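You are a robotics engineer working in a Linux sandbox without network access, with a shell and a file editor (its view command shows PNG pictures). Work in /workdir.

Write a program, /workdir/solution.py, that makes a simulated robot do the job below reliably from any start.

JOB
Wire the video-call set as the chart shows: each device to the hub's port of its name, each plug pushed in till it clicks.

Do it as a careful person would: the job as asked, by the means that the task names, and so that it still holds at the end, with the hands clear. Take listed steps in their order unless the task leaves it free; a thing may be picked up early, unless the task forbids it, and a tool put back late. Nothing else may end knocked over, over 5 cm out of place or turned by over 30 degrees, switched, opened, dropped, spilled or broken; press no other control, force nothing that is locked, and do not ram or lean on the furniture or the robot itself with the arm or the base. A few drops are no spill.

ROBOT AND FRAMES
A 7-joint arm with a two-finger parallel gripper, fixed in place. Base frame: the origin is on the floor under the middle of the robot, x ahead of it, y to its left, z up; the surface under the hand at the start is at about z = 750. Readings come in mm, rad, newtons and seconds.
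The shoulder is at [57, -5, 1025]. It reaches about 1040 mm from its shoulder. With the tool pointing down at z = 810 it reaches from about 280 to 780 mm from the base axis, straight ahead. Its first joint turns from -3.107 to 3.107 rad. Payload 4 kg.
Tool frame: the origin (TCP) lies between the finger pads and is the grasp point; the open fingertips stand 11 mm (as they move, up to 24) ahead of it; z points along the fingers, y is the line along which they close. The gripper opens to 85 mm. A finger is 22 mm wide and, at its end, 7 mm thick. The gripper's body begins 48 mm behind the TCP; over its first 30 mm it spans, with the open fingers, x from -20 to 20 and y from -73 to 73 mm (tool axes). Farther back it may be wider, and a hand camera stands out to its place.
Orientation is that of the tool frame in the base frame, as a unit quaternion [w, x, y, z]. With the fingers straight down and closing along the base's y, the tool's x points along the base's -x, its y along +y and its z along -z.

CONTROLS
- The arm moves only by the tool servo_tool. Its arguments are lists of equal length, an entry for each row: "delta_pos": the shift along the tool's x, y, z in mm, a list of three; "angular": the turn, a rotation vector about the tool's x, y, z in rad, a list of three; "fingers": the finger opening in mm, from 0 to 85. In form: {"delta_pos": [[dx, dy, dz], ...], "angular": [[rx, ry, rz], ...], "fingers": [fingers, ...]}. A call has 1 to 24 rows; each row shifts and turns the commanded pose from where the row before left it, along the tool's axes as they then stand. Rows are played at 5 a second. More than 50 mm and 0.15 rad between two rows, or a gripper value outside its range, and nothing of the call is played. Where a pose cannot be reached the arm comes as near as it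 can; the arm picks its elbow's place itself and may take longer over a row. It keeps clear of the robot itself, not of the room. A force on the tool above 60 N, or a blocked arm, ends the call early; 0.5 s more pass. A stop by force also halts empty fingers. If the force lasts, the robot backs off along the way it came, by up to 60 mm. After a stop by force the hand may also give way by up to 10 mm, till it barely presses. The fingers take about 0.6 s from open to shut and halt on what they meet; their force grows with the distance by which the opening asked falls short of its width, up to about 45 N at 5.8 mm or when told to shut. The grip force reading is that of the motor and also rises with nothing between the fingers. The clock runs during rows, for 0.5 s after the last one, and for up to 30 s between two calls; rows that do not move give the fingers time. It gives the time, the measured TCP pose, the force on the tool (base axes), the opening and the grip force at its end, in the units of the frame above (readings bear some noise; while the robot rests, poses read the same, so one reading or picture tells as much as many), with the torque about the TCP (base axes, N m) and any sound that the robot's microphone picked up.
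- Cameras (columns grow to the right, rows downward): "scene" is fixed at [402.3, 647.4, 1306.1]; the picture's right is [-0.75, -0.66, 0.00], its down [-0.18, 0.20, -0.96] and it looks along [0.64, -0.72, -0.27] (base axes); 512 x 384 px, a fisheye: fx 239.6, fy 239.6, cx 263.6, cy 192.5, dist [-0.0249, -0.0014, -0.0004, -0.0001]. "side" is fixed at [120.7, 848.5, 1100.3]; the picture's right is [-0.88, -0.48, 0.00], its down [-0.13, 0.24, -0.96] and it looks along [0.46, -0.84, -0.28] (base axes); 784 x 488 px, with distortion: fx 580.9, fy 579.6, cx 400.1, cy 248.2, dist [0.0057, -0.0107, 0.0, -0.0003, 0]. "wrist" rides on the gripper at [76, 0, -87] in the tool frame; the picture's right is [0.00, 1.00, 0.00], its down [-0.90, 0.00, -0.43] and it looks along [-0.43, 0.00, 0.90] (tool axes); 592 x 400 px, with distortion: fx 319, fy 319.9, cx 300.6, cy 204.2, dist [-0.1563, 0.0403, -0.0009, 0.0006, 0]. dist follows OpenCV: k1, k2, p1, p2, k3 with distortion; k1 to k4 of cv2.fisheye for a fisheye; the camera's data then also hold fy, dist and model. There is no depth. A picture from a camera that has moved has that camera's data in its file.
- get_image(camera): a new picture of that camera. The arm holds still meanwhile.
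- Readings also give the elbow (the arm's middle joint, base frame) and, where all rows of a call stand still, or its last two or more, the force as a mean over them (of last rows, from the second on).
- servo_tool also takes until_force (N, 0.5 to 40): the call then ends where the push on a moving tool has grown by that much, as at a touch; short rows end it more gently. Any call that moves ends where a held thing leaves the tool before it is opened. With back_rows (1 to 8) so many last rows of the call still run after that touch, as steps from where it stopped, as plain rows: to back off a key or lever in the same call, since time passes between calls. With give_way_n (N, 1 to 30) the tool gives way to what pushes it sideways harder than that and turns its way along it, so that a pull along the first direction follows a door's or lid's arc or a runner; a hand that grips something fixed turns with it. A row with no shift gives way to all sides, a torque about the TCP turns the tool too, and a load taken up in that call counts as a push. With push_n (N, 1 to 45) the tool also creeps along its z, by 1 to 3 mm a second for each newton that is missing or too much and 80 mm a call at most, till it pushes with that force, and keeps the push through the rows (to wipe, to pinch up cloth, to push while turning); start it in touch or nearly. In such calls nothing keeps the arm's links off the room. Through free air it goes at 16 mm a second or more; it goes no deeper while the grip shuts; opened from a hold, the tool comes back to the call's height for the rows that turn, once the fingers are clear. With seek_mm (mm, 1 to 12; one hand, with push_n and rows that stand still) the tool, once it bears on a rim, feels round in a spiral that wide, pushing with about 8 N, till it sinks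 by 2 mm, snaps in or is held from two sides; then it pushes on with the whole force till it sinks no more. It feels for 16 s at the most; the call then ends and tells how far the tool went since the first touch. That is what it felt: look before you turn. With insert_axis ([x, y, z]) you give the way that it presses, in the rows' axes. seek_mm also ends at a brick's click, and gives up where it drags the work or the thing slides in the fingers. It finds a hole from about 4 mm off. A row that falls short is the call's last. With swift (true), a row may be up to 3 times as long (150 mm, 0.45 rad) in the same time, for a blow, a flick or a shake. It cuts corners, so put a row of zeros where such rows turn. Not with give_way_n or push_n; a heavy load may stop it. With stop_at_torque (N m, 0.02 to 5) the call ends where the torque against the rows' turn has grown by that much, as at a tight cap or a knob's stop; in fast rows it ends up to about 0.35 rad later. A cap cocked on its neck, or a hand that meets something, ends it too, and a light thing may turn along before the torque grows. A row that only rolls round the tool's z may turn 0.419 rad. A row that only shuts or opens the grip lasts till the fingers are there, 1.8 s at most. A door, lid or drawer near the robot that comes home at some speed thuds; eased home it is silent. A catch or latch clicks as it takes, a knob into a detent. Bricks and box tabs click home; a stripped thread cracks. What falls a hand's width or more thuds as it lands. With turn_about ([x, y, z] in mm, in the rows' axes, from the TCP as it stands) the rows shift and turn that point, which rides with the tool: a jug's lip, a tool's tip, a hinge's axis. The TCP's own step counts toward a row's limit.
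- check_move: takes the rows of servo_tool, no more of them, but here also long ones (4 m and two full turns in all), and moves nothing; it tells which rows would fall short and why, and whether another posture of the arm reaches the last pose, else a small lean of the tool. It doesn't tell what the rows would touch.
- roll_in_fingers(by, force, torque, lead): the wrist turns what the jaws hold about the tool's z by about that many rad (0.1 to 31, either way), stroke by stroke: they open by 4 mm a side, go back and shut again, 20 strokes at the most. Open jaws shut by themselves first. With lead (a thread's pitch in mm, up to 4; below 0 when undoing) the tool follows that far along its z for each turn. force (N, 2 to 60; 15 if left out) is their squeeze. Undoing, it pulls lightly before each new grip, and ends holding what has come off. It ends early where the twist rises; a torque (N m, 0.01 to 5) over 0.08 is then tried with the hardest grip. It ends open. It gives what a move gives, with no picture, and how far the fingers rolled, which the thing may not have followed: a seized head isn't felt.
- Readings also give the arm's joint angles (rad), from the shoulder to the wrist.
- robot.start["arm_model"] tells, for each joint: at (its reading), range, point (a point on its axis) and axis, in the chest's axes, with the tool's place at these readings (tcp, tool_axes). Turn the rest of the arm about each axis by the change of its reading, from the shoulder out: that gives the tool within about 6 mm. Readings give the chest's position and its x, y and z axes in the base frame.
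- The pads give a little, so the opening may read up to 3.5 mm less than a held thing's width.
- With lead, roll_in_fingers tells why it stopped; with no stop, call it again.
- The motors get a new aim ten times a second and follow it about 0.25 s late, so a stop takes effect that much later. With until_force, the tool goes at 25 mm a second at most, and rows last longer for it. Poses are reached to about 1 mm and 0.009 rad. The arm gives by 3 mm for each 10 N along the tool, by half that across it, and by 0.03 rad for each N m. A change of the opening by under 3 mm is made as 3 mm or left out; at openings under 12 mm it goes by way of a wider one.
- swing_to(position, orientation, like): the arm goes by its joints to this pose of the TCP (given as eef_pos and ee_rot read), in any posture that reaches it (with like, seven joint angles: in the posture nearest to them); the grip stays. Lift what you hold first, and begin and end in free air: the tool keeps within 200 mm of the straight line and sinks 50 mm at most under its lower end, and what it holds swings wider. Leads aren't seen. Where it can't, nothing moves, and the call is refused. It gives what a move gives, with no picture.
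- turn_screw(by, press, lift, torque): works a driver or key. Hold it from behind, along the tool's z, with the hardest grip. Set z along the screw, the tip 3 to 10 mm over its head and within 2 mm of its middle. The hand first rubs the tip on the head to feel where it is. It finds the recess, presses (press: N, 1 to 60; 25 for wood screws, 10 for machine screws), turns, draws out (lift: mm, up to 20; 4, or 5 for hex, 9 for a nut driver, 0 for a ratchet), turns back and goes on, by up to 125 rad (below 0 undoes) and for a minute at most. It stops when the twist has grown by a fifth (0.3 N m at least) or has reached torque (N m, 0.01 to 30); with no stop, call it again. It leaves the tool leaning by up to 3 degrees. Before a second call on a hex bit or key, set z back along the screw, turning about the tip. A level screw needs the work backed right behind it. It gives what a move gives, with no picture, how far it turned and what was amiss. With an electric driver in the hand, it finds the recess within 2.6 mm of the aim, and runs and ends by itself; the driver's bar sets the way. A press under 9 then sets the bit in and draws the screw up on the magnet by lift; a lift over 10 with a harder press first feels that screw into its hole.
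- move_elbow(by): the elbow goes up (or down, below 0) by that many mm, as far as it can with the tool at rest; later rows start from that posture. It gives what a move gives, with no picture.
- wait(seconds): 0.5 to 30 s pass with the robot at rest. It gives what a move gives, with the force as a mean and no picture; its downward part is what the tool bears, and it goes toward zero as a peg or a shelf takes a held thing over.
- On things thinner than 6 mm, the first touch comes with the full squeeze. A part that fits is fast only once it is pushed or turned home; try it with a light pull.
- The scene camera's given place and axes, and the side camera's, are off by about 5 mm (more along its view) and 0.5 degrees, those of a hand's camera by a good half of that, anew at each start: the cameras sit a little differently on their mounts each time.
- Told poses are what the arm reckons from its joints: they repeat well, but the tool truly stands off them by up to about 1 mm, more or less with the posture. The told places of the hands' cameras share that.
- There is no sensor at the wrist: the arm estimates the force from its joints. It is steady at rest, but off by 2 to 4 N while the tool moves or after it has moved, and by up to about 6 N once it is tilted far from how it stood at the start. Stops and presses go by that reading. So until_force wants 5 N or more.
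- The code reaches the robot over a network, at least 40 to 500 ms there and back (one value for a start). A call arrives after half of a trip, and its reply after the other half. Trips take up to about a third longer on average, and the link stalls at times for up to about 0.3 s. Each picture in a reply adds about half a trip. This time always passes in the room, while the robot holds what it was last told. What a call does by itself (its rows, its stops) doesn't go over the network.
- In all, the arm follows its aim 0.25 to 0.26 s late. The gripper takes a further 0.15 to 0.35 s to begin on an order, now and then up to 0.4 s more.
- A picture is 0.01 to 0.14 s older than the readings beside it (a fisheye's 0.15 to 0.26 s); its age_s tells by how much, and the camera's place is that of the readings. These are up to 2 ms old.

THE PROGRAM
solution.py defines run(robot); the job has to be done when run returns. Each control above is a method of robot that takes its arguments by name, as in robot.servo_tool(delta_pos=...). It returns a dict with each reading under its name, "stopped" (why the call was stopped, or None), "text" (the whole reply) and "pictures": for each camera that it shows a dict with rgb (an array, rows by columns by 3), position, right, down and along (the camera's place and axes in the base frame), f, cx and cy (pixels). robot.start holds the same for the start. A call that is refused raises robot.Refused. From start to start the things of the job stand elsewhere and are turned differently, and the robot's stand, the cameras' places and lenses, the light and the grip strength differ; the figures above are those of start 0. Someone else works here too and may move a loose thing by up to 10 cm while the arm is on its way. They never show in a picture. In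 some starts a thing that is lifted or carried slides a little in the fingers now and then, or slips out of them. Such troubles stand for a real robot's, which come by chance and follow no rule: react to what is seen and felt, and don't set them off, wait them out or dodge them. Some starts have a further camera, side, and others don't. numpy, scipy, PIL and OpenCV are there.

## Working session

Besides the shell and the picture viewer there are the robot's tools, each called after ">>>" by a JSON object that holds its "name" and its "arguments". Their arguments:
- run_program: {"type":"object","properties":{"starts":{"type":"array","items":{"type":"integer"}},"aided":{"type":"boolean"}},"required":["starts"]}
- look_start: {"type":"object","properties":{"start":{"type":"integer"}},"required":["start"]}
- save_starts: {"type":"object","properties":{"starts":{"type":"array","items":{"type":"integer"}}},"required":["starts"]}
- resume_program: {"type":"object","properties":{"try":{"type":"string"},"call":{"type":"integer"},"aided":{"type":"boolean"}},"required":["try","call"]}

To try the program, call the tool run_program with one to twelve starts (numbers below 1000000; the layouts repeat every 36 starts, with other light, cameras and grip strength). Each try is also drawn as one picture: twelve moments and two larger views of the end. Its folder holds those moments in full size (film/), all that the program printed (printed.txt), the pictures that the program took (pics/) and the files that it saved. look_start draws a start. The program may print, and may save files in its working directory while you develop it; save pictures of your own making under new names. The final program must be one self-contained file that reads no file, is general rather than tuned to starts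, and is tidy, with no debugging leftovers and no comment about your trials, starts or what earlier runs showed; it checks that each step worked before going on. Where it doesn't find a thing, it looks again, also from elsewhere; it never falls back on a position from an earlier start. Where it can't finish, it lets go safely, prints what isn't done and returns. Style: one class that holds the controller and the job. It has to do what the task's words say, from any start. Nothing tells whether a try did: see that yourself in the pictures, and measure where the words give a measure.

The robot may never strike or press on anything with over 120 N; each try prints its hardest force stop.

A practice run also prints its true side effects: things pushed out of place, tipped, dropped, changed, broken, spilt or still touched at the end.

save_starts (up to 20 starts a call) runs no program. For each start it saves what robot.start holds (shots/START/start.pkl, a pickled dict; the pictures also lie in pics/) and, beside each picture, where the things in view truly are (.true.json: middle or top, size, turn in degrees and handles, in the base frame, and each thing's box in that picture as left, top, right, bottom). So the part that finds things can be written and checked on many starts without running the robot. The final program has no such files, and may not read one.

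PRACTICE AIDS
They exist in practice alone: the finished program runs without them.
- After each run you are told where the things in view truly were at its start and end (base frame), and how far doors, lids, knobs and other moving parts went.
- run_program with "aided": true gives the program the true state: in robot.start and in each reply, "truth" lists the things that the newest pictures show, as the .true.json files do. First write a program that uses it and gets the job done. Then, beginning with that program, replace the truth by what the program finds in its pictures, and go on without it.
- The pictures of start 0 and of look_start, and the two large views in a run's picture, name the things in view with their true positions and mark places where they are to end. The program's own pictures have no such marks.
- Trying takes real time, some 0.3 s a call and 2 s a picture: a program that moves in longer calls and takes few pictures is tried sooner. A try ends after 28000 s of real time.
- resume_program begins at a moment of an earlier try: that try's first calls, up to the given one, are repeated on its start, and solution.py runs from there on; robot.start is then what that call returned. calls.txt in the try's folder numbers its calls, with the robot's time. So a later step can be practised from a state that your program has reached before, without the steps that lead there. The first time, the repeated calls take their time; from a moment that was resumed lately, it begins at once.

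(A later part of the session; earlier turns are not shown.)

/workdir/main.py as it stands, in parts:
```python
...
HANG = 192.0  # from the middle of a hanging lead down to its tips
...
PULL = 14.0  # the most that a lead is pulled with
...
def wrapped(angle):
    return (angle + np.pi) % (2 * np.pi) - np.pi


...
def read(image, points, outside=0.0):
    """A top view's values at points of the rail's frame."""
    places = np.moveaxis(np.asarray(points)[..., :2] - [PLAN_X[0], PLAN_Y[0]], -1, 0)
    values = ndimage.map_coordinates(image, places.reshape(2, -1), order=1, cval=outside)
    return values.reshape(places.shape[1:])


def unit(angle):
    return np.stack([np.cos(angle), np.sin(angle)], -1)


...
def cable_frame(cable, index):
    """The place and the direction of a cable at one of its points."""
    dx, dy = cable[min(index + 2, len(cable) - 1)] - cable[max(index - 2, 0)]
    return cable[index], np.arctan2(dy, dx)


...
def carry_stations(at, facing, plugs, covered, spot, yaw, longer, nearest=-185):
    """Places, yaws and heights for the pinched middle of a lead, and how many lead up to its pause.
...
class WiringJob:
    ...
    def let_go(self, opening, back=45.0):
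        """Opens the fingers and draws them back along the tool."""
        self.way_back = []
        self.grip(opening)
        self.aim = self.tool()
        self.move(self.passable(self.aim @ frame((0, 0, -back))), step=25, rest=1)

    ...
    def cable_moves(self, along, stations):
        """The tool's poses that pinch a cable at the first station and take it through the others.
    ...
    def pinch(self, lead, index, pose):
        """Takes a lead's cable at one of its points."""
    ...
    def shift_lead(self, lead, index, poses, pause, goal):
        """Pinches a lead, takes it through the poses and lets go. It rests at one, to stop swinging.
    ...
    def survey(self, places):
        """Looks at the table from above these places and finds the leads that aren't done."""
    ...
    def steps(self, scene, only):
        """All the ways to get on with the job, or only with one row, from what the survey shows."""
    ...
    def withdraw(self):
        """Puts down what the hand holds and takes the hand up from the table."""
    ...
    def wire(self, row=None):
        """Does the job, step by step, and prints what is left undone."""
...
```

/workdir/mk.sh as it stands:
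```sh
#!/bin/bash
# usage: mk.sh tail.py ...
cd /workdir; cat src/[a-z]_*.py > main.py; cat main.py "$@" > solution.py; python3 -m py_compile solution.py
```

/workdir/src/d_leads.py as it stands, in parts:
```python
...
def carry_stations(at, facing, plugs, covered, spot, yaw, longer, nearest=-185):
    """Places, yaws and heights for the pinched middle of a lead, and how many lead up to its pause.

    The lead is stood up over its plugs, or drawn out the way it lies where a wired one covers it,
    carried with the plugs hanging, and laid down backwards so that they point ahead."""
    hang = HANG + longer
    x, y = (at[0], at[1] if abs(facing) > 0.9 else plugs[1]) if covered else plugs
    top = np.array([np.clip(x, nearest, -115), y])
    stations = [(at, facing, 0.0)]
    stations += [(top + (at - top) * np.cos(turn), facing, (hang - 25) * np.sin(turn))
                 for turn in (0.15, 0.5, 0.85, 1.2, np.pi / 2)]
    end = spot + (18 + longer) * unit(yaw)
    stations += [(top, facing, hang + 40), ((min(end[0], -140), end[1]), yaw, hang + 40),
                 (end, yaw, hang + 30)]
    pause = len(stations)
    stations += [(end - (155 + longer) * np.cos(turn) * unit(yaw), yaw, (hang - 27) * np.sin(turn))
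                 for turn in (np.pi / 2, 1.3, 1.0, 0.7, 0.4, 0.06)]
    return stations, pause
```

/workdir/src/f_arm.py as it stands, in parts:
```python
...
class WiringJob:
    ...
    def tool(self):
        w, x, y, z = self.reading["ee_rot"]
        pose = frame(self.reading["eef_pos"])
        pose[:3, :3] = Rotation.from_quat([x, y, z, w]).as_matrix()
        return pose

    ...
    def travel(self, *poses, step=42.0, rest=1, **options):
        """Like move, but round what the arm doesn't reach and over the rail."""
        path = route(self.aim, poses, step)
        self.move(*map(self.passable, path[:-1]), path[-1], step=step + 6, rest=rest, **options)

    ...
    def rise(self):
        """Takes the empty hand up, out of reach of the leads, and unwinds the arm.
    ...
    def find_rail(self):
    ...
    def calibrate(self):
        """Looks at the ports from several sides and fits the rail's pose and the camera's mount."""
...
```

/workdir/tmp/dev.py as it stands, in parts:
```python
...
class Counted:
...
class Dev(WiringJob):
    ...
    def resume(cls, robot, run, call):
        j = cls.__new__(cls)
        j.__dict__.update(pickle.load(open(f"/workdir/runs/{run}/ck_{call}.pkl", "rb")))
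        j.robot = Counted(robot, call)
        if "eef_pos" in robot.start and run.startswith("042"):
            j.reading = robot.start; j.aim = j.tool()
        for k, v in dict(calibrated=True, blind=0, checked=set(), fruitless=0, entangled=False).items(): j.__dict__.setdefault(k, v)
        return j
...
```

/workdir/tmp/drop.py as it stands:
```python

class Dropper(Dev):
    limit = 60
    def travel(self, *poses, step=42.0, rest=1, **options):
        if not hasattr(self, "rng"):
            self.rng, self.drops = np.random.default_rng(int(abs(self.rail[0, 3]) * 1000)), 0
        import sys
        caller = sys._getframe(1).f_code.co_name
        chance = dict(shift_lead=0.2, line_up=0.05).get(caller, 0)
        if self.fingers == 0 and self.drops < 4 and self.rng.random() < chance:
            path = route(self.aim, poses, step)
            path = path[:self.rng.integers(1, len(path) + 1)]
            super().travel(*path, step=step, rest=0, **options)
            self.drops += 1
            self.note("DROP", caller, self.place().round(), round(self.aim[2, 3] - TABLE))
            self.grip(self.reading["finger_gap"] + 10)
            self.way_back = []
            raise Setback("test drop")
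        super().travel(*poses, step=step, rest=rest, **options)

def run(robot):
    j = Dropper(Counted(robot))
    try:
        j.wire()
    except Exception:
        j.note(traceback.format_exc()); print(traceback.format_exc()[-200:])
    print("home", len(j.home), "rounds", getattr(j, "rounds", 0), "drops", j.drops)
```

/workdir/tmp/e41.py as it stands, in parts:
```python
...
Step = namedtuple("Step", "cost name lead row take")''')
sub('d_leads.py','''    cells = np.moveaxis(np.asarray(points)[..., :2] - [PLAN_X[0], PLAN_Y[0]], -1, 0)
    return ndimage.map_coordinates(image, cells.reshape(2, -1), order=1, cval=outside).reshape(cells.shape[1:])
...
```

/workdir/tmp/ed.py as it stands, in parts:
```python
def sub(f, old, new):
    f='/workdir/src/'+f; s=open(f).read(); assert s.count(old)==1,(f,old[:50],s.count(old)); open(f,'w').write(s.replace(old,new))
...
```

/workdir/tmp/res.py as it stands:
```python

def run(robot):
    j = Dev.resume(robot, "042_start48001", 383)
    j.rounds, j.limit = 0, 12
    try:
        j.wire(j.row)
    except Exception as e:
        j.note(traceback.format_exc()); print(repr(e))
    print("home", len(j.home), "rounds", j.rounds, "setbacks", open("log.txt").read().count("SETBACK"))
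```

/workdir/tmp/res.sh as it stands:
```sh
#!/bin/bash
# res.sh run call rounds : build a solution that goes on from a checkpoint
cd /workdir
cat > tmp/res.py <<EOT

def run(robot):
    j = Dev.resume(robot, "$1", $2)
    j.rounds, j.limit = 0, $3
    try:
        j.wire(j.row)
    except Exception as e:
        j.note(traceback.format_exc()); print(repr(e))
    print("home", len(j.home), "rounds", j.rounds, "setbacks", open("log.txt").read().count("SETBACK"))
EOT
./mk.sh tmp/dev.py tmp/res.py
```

View /workdir/tmp/a.png

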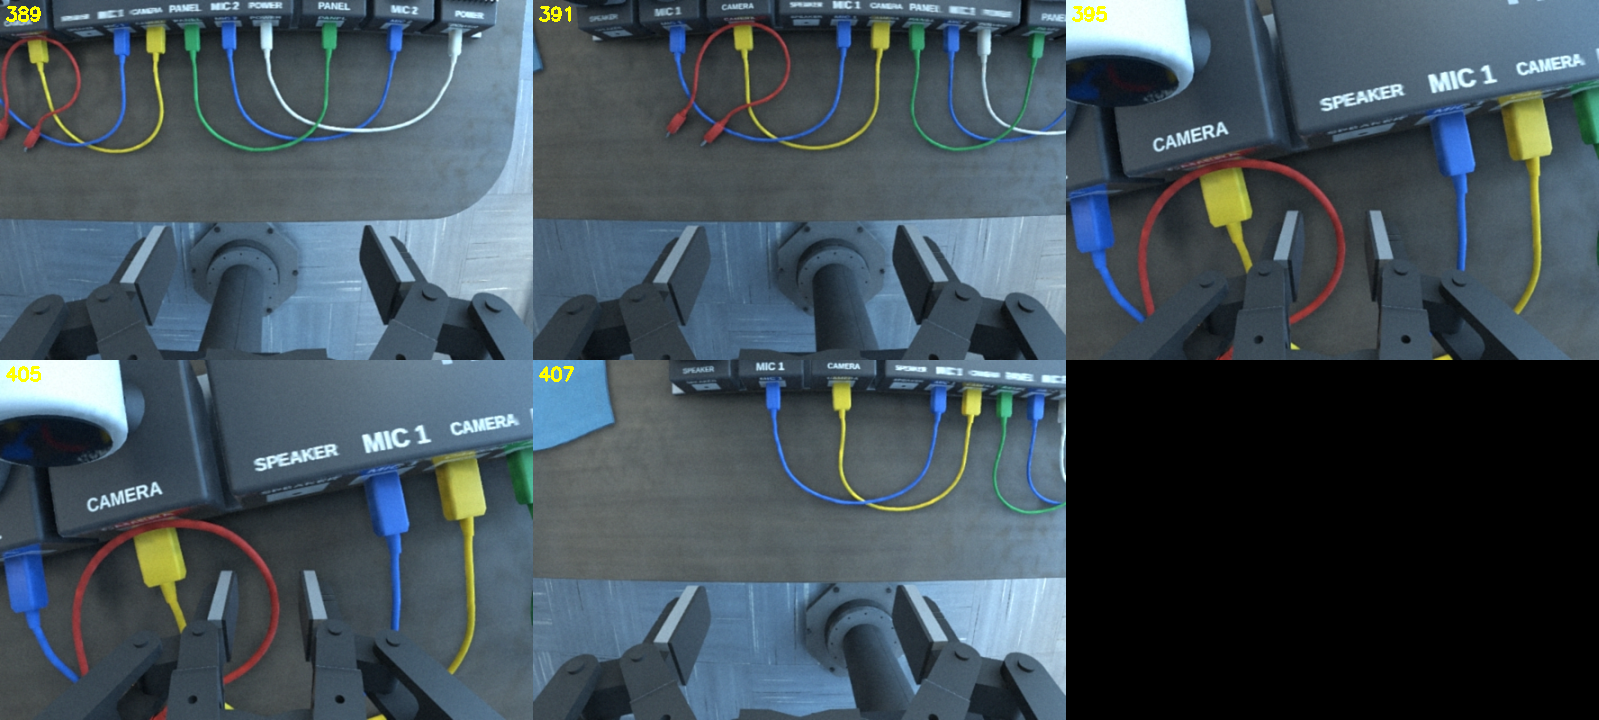

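```bash
cd /workdir && cat > tmp/offc.py <<'E'

def stations2(at, facing, plugs, covered, spot, yaw, longer):
    stations, pause = carry_stations(at, facing, plugs, covered, spot, yaw, longer)
    end = spot + (18 + longer) * unit(yaw)
    short = HANG - longer - 27
    st = stations[:pause] + [(end, yaw, short + 2 * longer)]
    st += [(end - (2 * longer + (155 - longer) * np.cos(turn)) * unit(yaw), yaw, short * np.sin(turn))
           for turn in (np.pi / 2, 1.3, 1.0, 0.7, 0.4, 0.06)]
    return st, pause
def run(robot):
    j = Dev(Counted(robot))
    j.find_rail(); j.calibrate()
    for colour, y in (("red", -20), ("yellow", 400)):
      for off, fn in ((0, carry_stations), (6, carry_stations), (6, stations2), (11, carry_stations), (11, stations2), (-8, stations2)):
        try:
            scene = j.survey([y])
            lead = next(l for l in scene.leads if l.colour == colour)
            print(colour, [(p.at.round().tolist(), round(p.yaw, 1)) for p in lead.plugs], len(lead.cable))
            middle = (len(lead.cable) - 1) / 2
            index = int(middle) + off
            at, along = cable_frame(lead.cable, index)
            facing = max(wrapped(along + np.array([1, -1]) * np.pi / 2), key=lambda yaw: unit(yaw) @ (lead.cable.mean(0) - at))
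            centre = np.mean([p.at for p in lead.plugs], 0)
            spot = np.array([-95.0, y])
            stations, pause = fn(at, facing, centre, False, spot, 0.0, 5 * abs(index - middle))
            print("   ->", off, fn.__name__)
            j.shift_lead(lead, index, j.cable_moves(along, stations), pause, spot)
        except Exception as e:
            print(colour, repr(e)); j.withdraw()
      scene = j.survey([y])
      print(colour, [[(p.at.round().tolist(), round(p.yaw, 1)) for p in l.plugs] for l in scene.leads if l.colour == colour])
    j.withdraw()
E
./mk.sh tmp/dev.py tmp/offc.py
```

```text
(no output)
```

>>> {"name": "run_program", "arguments": {"starts": [13]}}

```text
start 13: the program ran to its end; ended at 648 s after 198 calls; force stops 0; side effects: none; picture: runs/048_start13/film.png
truly, at the start (base frame, mm): red lead middle [387.0, -18.0, 753.0]; red plug middle [491.0, -16.0, 756.0], turned -105.0 degrees; red plug middle [476.0, -70.0, 756.0], turned -105.0 degrees; blue lead middle [384.0, 120.0, 753.0]; blue plug middle [485.0, 98.0, 756.0], turned -118.0 degrees; blue plug middle [459.0, 49.0, 756.0], turned -118.0 degrees; yellow lead middle [416.0, 354.0, 752.0]; yellow plug middle [516.0, 369.0, 755.0], turned -98.0 degrees; yellow plug middle [509.0, 313.0, 755.0], turned -98.0 degrees; green lead middle [392.0, -398.0, 752.0]; green plug middle [480.0, -348.0, 755.0], turned -76.0 degrees; green plug middle [493.0, -402.0, 755.0], turned -76.0 degrees; blue lead middle [386.0, -148.0, 753.0]; blue plug middle [487.0, -171.0, 756.0], turned -119.0 degrees; blue plug middle [460.0, -220.0, 756.0], turned -118.0 degrees; white lead middle [302.0, 201.0, 750.0]
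truly, at the end (base frame, mm): red lead middle [388.0, -14.0, 753.0]; red plug middle [510.0, -24.0, 756.0], turned -107.0 degrees; red plug middle [446.0, -92.0, 756.0], turned -118.0 degrees; blue lead middle [387.0, 122.0, 753.0]; blue plug middle [485.0, 98.0, 756.0], turned -118.0 degrees; blue plug middle [468.0, 65.0, 756.0], turned -110.0 degrees; yellow lead middle [389.0, 390.0, 753.0]; yellow plug middle [452.0, 443.0, 755.0], turned -75.0 degrees; yellow plug middle [512.0, 392.0, 755.0], turned -83.0 degrees; green lead middle [392.0, -398.0, 752.0]; green plug middle [480.0, -348.0, 755.0], turned -76.0 degrees; green plug middle [493.0, -402.0, 755.0], turned -76.0 degrees; blue lead middle [384.0, -154.0, 753.0]; blue plug middle [488.0, -173.0, 756.0], turned -114.0 degrees; blue plug middle [460.0, -220.0, 756.0], turned -118.0 degrees; white lead middle [302.0, 201.0, 750.0]
red [([-86.0, -69.0], -0.3), ([-72.0, -15.0], -0.2)] 67
   -> 0 carry_stations
red [([-84.0, -54.0], 0.0), ([-84.0, 24.0], 0.1)] 67
   -> 6 carry_stations
red [([-104.0, 25.0], 0.2), ([-70.0, -44.0], 0.2)] 67
   -> 6 stations2
red [([-102.0, -75.0], -0.3), ([-58.0, -8.0], -0.2)] 67
   -> 11 carry_stations
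red [([-138.0, 60.0], 0.7), ([-62.0, -51.0], 0.2)] 67
   -> 11 stations2
red [([-134.0, -104.0], -0.8), ([-43.0, 5.0], -0.1)] 68
   -> -8 stations2
red [[([-117.0, -90.0], -0.5), ([-54.0, -22.0], -0.3)]]
yellow [([-52.0, 314.0], -0.2), ([-44.0, 370.0], -0.1)] 67
   -> 0 carry_stations
yellow [([-78.0, 422.0], 0.0), ([-78.0, 376.0], 0.0)] 68
   -> 6 carry_stations
yellow [([-102.0, 344.0], -0.3), ([-65.0, 426.0], -0.0)] 67
   -> 6 stations2
yellow [([-102.0, 452.0], 0.3), ([-62.0, 377.0], 0.1)] 68
   -> 11 carry_stations
yellow [([-131.0, 322.0], -0.8), ([-52.0, 428.0], -0.0)] 67
   -> 11 stations2
yellow [([-120.0, 452.0], 0.5), ([-40.0, 400.0], 0.2)] 67
   -> -8 stations2
yellow [[([-109.0, 444.0], 0.3), ([-48.0, 392.0], 0.1)]]
```

```bash
cd /workdir && cat > tmp/watch.py <<'E'

def run(robot):
    j = Dev.resume(robot, "047_start60001", 383 if False else CK)
    scene = j.survey([-345, -115, 115, 345])
    st = sorted(j.steps(scene, None), key=lambda s: s.cost)[0]
    lead, index, poses, pause, spot = st.take.args
    print(st.name, index, spot)
    j.pinch(lead, index, poses[0]); j.aim = j.tool()
    j.travel(*poses[1:7], step=24, rest=0, until_force=PULL)
    j.travel(*poses[6:pause], step=24, rest=4)
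    k = 0
    def shot():
        nonlocal k
        for cam in ("scene",):
            cv2.imwrite(f"w_{k}.png", np.asarray(robot.get_image(camera=cam)["pictures"][cam]["rgb"])[..., ::-1]); k += 1
    shot()
    for p in poses[pause:]:
        j.travel(p, step=22); shot()
    j.let_go(18.0, 55.0); shot()
    j.rise(); shot()
E
CK=$(ls runs/047_start60001/ck_* | sed -E 's/.*ck_([0-9]+).*/\1/' | sort -n | awk '$1<393' | tail -1); echo $CK; sed -i "s/383 if False else CK/$CK/" tmp/watch.py; ./mk.sh tmp/dev.py tmp/watch.py
```

```text
383
```

>>> {"name": "resume_program", "arguments": {"try": "047_start60001", "call": 383}}

```text
start 60001: the program ran to its end; ended at 823 s after 36 calls; force stops 0; side effects: none; picture: runs/049_start60001/film.png
truly, at the start (base frame, mm): red lead middle [521.0, -78.0, 753.0]; red plug middle [623.0, -56.0, 756.0], turned -93.0 degrees; red plug middle [620.0, -112.0, 756.0], turned -93.0 degrees; blue lead middle [558.0, 62.0, 753.0]; blue plug middle [661.0, 56.0, 756.0], turned -109.0 degrees; blue plug middle [642.0, 3.0, 756.0], turned -109.0 degrees; yellow lead middle [549.0, 329.0, 752.0]; yellow plug middle [624.0, 397.0, 755.0], turned -64.0 degrees; yellow plug middle [648.0, 347.0, 755.0], turned -64.0 degrees; green lead middle [545.0, -307.0, 752.0]; green plug middle [646.0, -298.0, 755.0], turned -101.0 degrees; green plug middle [635.0, -353.0, 755.0], turned -101.0 degrees; blue lead middle [508.0, -254.0, 754.0]; blue plug middle [597.0, -203.0, 756.0], turned -78.0 degrees; blue plug middle [611.0, -258.0, 757.0], turned -76.0 degrees; white lead middle [465.0, 201.0, 752.0]
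truly, at the end (base frame, mm): red lead middle [475.0, 157.0, 754.0]; red plug middle [605.0, 157.0, 757.0], turned 109.0 degrees; red plug middle [473.0, 293.0, 756.0], turned 170.0 degrees; blue lead middle [608.0, 165.0, 768.0]; blue plug middle [698.0, 265.0, 786.0], turned -89.0 degrees; blue plug middle [698.0, 66.0, 786.0], turned -91.0 degrees; yellow lead middle [604.0, 102.0, 766.0]; yellow plug middle [696.0, 184.0, 786.0], turned -88.0 degrees; yellow plug middle [696.0, 22.0, 786.0], turned -92.0 degrees; green lead middle [604.0, -103.0, 768.0]; green plug middle [696.0, -23.0, 786.0], turned -89.0 degrees; green plug middle [696.0, -185.0, 785.0], turned -91.0 degrees; blue lead middle [609.0, -166.0, 766.0]; blue plug middle [698.0, -67.0, 786.0], turned -89.0 degrees; blue plug middle [698.0, -264.0, 786.0], turned -92.0 degrees; white lead middle [614.0, -228.0, 770.0]
carry 43 [-137.5  172.5]
```

```bash
cd /workdir/tmp && python3 -c "
import cv2,numpy as np
ims=[cv2.resize(cv2.imread(f'../runs/049_start60001/w_{k}.png')[130:360,190:470],None,fx=1.7,fy=1.7,interpolation=cv2.INTER_CUBIC) for k in range(9)]
cv2.imwrite('a.png',np.vstack([np.hstack(ims[i:i+3]) for i in (0,3,6)]))"
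```

```text
(no output)
```

View /workdir/tmp/a.png

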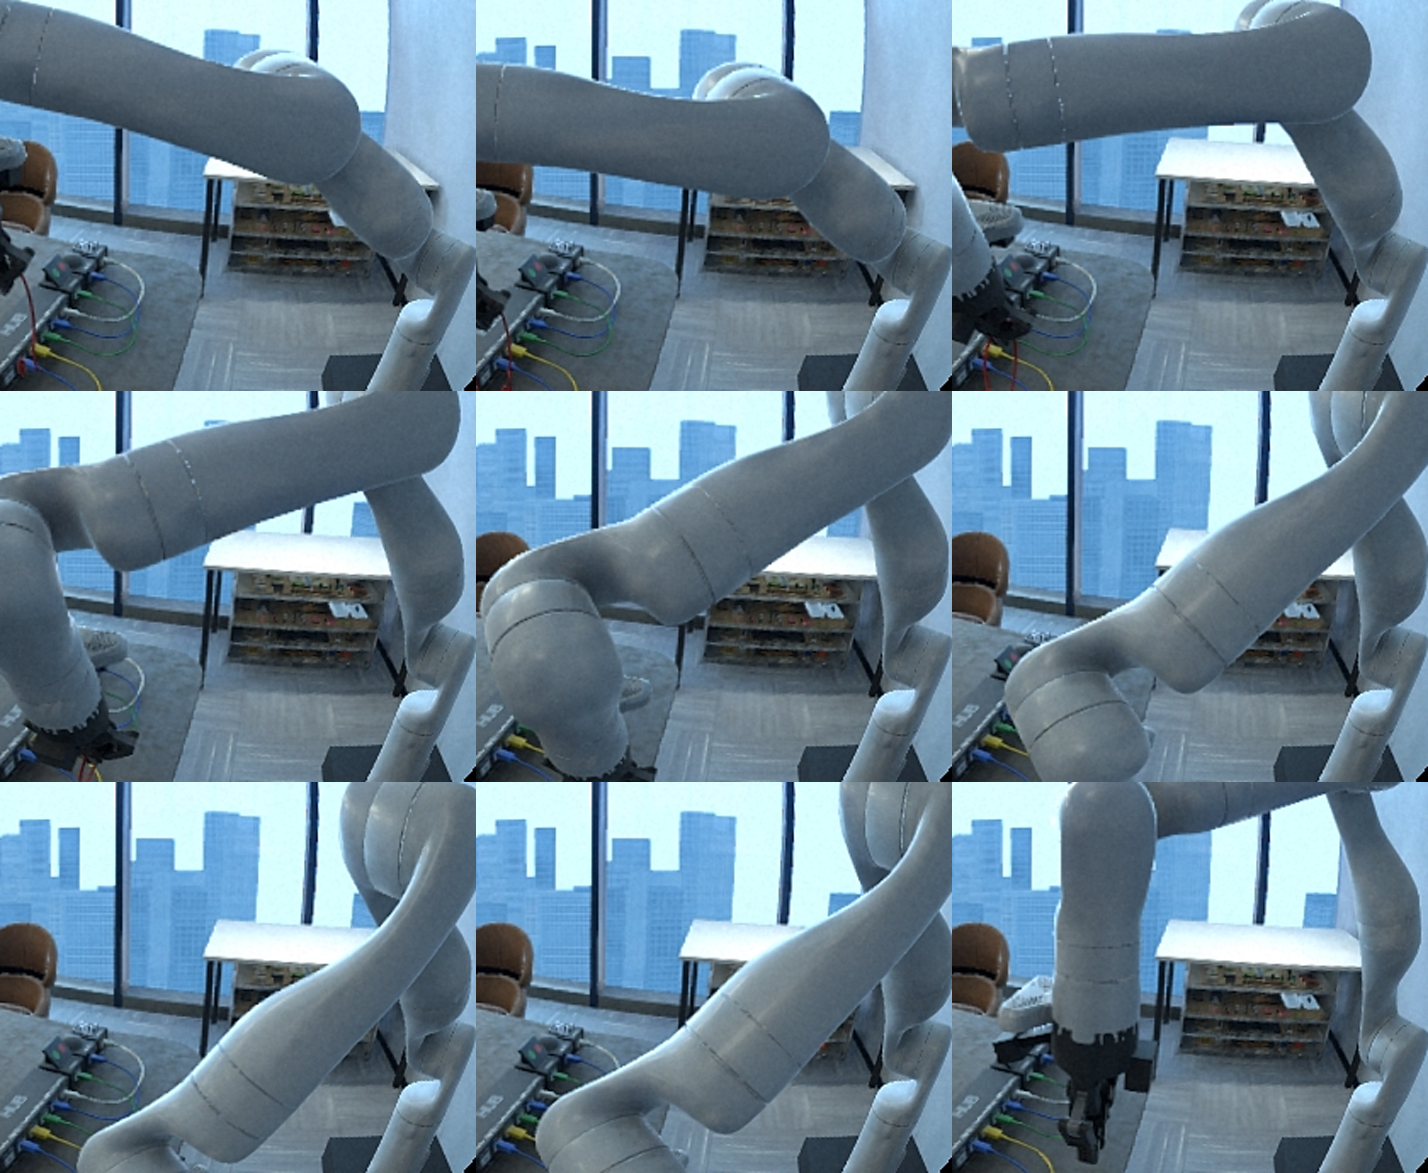

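```bash
cd /workdir/tmp && python3 - <<'E'
from ed import *
sub('d_leads.py','''    stations += [(end - (155 + longer) * np.cos(turn) * unit(yaw), yaw, (hang - 27) * np.sin(turn))
                 for turn in (np.pi / 2, 1.3, 1.0, 0.7, 0.4, 0.06)]
''','''    stations += [(end, yaw, hang - 27)]
    stations += [(end - (2 * longer + (155 - longer) * np.cos(turn)) * unit(yaw), yaw,
                  10 + (HANG - longer - 37) * np.sin(turn)) for turn in (np.pi / 2, 1.3, 1.0, 0.7, 0.4, 0.0)]
''')
sub('d_leads.py','''    carried with the plugs hanging, and laid down backwards so that they point ahead."""''','''    carried with the plugs hanging, and laid down backwards so that they point ahead. If one end
    is longer than half the lead, its extra length is laid first."""''')
E
cat > watch.py <<'E'

def run(robot):
    j = Dev.resume(robot, "047_start60001", 383)
    j.rounds, j.limit = 0, 1
    try: j.wire()
    except RuntimeError: pass
E
cd ..; ./mk.sh tmp/dev.py tmp/watch.py; sed -n '/^def route/,/^$/p' src/b_geom.py
```

```text
def route(start, poses, step):
    """Poses along straight lines through the given ones, at most a step apart."""
    path = []
    for pose in poses:
        move = between(start, pose)
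        count = int(max(1, np.ceil(np.linalg.norm(move[:3]) / step),
                        np.ceil(np.linalg.norm(move[3:]) / min(0.14, step / 120))))
        path += [start @ nudge(move * (k + 1) / count) for k in range(count)]
        start = pose
    return path
```

>>> {"name": "resume_program", "arguments": {"try": "047_start60001", "call": 383}}

```text
start 60001: the program ran to its end; ended at 804 s after 20 calls; force stops 0; side effects: none; picture: runs/050_start60001/film.png
truly, at the start (base frame, mm): red lead middle [521.0, -78.0, 753.0]; red plug middle [623.0, -56.0, 756.0], turned -93.0 degrees; red plug middle [620.0, -112.0, 756.0], turned -93.0 degrees; blue lead middle [558.0, 62.0, 753.0]; blue plug middle [661.0, 56.0, 756.0], turned -109.0 degrees; blue plug middle [642.0, 3.0, 756.0], turned -109.0 degrees; yellow lead middle [549.0, 329.0, 752.0]; yellow plug middle [624.0, 397.0, 755.0], turned -64.0 degrees; yellow plug middle [648.0, 347.0, 755.0], turned -64.0 degrees; green lead middle [545.0, -307.0, 752.0]; green plug middle [646.0, -298.0, 755.0], turned -101.0 degrees; green plug middle [635.0, -353.0, 755.0], turned -101.0 degrees; blue lead middle [508.0, -254.0, 754.0]; blue plug middle [597.0, -203.0, 756.0], turned -78.0 degrees; blue plug middle [611.0, -258.0, 757.0], turned -76.0 degrees; white lead middle [465.0, 201.0, 752.0]
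truly, at the end (base frame, mm): red lead middle [486.0, 152.0, 755.0]; red plug middle [616.0, 142.0, 757.0], turned 98.0 degrees; red plug middle [511.0, 276.0, 756.0], turned 155.0 degrees; blue lead middle [608.0, 164.0, 768.0]; blue plug middle [698.0, 265.0, 786.0], turned -90.0 degrees; blue plug middle [698.0, 66.0, 786.0], turned -91.0 degrees; yellow lead middle [604.0, 102.0, 766.0]; yellow plug middle [696.0, 184.0, 786.0], turned -88.0 degrees; yellow plug middle [696.0, 22.0, 786.0], turned -92.0 degrees; green lead middle [604.0, -103.0, 768.0]; green plug middle [696.0, -23.0, 786.0], turned -89.0 degrees; green plug middle [696.0, -185.0, 785.0], turned -91.0 degrees; blue lead middle [609.0, -166.0, 766.0]; blue plug middle [698.0, -67.0, 786.0], turned -89.0 degrees; blue plug middle [698.0, -264.0, 786.0], turned -92.0 degrees; white lead middle [614.0, -228.0, 770.0]
```

```bash
cd /workdir/tmp && ./res.sh 042_start48001 1008 1
```

```text
(no output)
```

>>> {"name": "resume_program", "arguments": {"try": "042_start48001", "call": 1008}}

```text
start 48001: the program ran to its end; ended at 1978 s after 20 calls; force stops 0; side effects: none; picture: runs/051_start48001/film.png
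truly, at the start (base frame, mm): red lead middle [387.0, -18.0, 753.0]; red plug middle [491.0, -16.0, 756.0], turned -105.0 degrees; red plug middle [476.0, -70.0, 756.0], turned -105.0 degrees; blue lead middle [384.0, 120.0, 753.0]; blue plug middle [485.0, 98.0, 756.0], turned -118.0 degrees; blue plug middle [459.0, 49.0, 756.0], turned -118.0 degrees; yellow lead middle [416.0, 354.0, 752.0]; yellow plug middle [516.0, 369.0, 755.0], turned -98.0 degrees; yellow plug middle [509.0, 313.0, 755.0], turned -98.0 degrees; green lead middle [392.0, -398.0, 752.0]; green plug middle [480.0, -348.0, 755.0], turned -76.0 degrees; green plug middle [493.0, -402.0, 755.0], turned -76.0 degrees; blue lead middle [386.0, -148.0, 753.0]; blue plug middle [487.0, -171.0, 756.0], turned -119.0 degrees; blue plug middle [460.0, -220.0, 756.0], turned -118.0 degrees; white lead middle [302.0, 201.0, 750.0]
truly, at the end (base frame, mm): red lead middle [465.0, 227.0, 772.0]; red plug middle [549.0, 345.0, 786.0], turned -90.0 degrees; red plug middle [549.0, 110.0, 786.0], turned -90.0 degrees; blue lead middle [459.0, 165.0, 765.0]; blue plug middle [549.0, 265.0, 786.0], turned -89.0 degrees; blue plug middle [548.0, 66.0, 786.0], turned -90.0 degrees; yellow lead middle [454.0, 104.0, 766.0]; yellow plug middle [546.0, 185.0, 786.0], turned -89.0 degrees; yellow plug middle [546.0, 22.0, 786.0], turned -92.0 degrees; green lead middle [331.0, -62.0, 753.0]; green plug middle [424.0, 63.0, 760.0], turned -76.0 degrees; green plug middle [376.0, -217.0, 755.0], turned -159.0 degrees; blue lead middle [459.0, -166.0, 766.0]; blue plug middle [548.0, -66.0, 785.0], turned -89.0 degrees; blue plug middle [548.0, -265.0, 786.0], turned -91.0 degrees; white lead middle [465.0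, -228.0, 772.0]
RuntimeError('too many rounds')
home 10 rounds 2 setbacks 0
```

>>> {"name": "resume_program", "arguments": {"try": "042_start48001", "call": 383}}

```text
start 48001: the program ran to its end; ended at 765 s after 20 calls; force stops 0; side effects: none; picture: runs/052_start48001/film.png
truly, at the start (base frame, mm): red lead middle [387.0, -18.0, 753.0]; red plug middle [491.0, -16.0, 756.0], turned -105.0 degrees; red plug middle [476.0, -70.0, 756.0], turned -105.0 degrees; blue lead middle [384.0, 120.0, 753.0]; blue plug middle [485.0, 98.0, 756.0], turned -118.0 degrees; blue plug middle [459.0, 49.0, 756.0], turned -118.0 degrees; yellow lead middle [416.0, 354.0, 752.0]; yellow plug middle [516.0, 369.0, 755.0], turned -98.0 degrees; yellow plug middle [509.0, 313.0, 755.0], turned -98.0 degrees; green lead middle [392.0, -398.0, 752.0]; green plug middle [480.0, -348.0, 755.0], turned -76.0 degrees; green plug middle [493.0, -402.0, 755.0], turned -76.0 degrees; blue lead middle [386.0, -148.0, 753.0]; blue plug middle [487.0, -171.0, 756.0], turned -119.0 degrees; blue plug middle [460.0, -220.0, 756.0], turned -118.0 degrees; white lead middle [302.0, 201.0, 750.0]
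truly, at the end (base frame, mm): red lead middle [465.0, 227.0, 772.0]; red plug middle [549.0, 345.0, 786.0], turned -90.0 degrees; red plug middle [549.0, 110.0, 786.0], turned -90.0 degrees; blue lead middle [459.0, 165.0, 765.0]; blue plug middle [549.0, 265.0, 786.0], turned -89.0 degrees; blue plug middle [548.0, 66.0, 786.0], turned -90.0 degrees; yellow lead middle [454.0, 105.0, 768.0]; yellow plug middle [546.0, 185.0, 786.0], turned -89.0 degrees; yellow plug middle [546.0, 22.0, 787.0], turned -91.0 degrees; green lead middle [324.0, -33.0, 752.0]; green plug middle [442.0, 34.0, 755.0], turned -98.0 degrees; green plug middle [356.0, -181.0, 755.0], turned -159.0 degrees; blue lead middle [459.0, -166.0, 766.0]; blue plug middle [548.0, -66.0, 785.0], turned -89.0 degrees; blue plug middle [548.0, -265.0, 786.0], turned -91.0 degrees; white lead middle [465.0, -228.0, 772.0]
RuntimeError('too many rounds')
home 10 rounds 2 setbacks 0
```

```bash
cd /workdir && cp -r src tmp/src_053 && python3 - <<'E'
s=open('tmp/drop.py').read()
s=s.replace('''    j = Dropper(Counted(robot))
    try:
        j.wire()
''','''    j = Dropper(Counted(robot))
    import io, contextlib
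    out = io.StringIO()
    try:
        with contextlib.redirect_stdout(out):
            j.wire()
        print(out.getvalue().splitlines()[-1])
''').replace("int(abs(self.rail[0, 3]) * 1000)","int(abs(self.rail[0, 3]) * 1000) + 1")
open('tmp/drop.py','w').write(s)
E
./mk.sh tmp/dev.py tmp/drop.py
```

```text
(no output)
```

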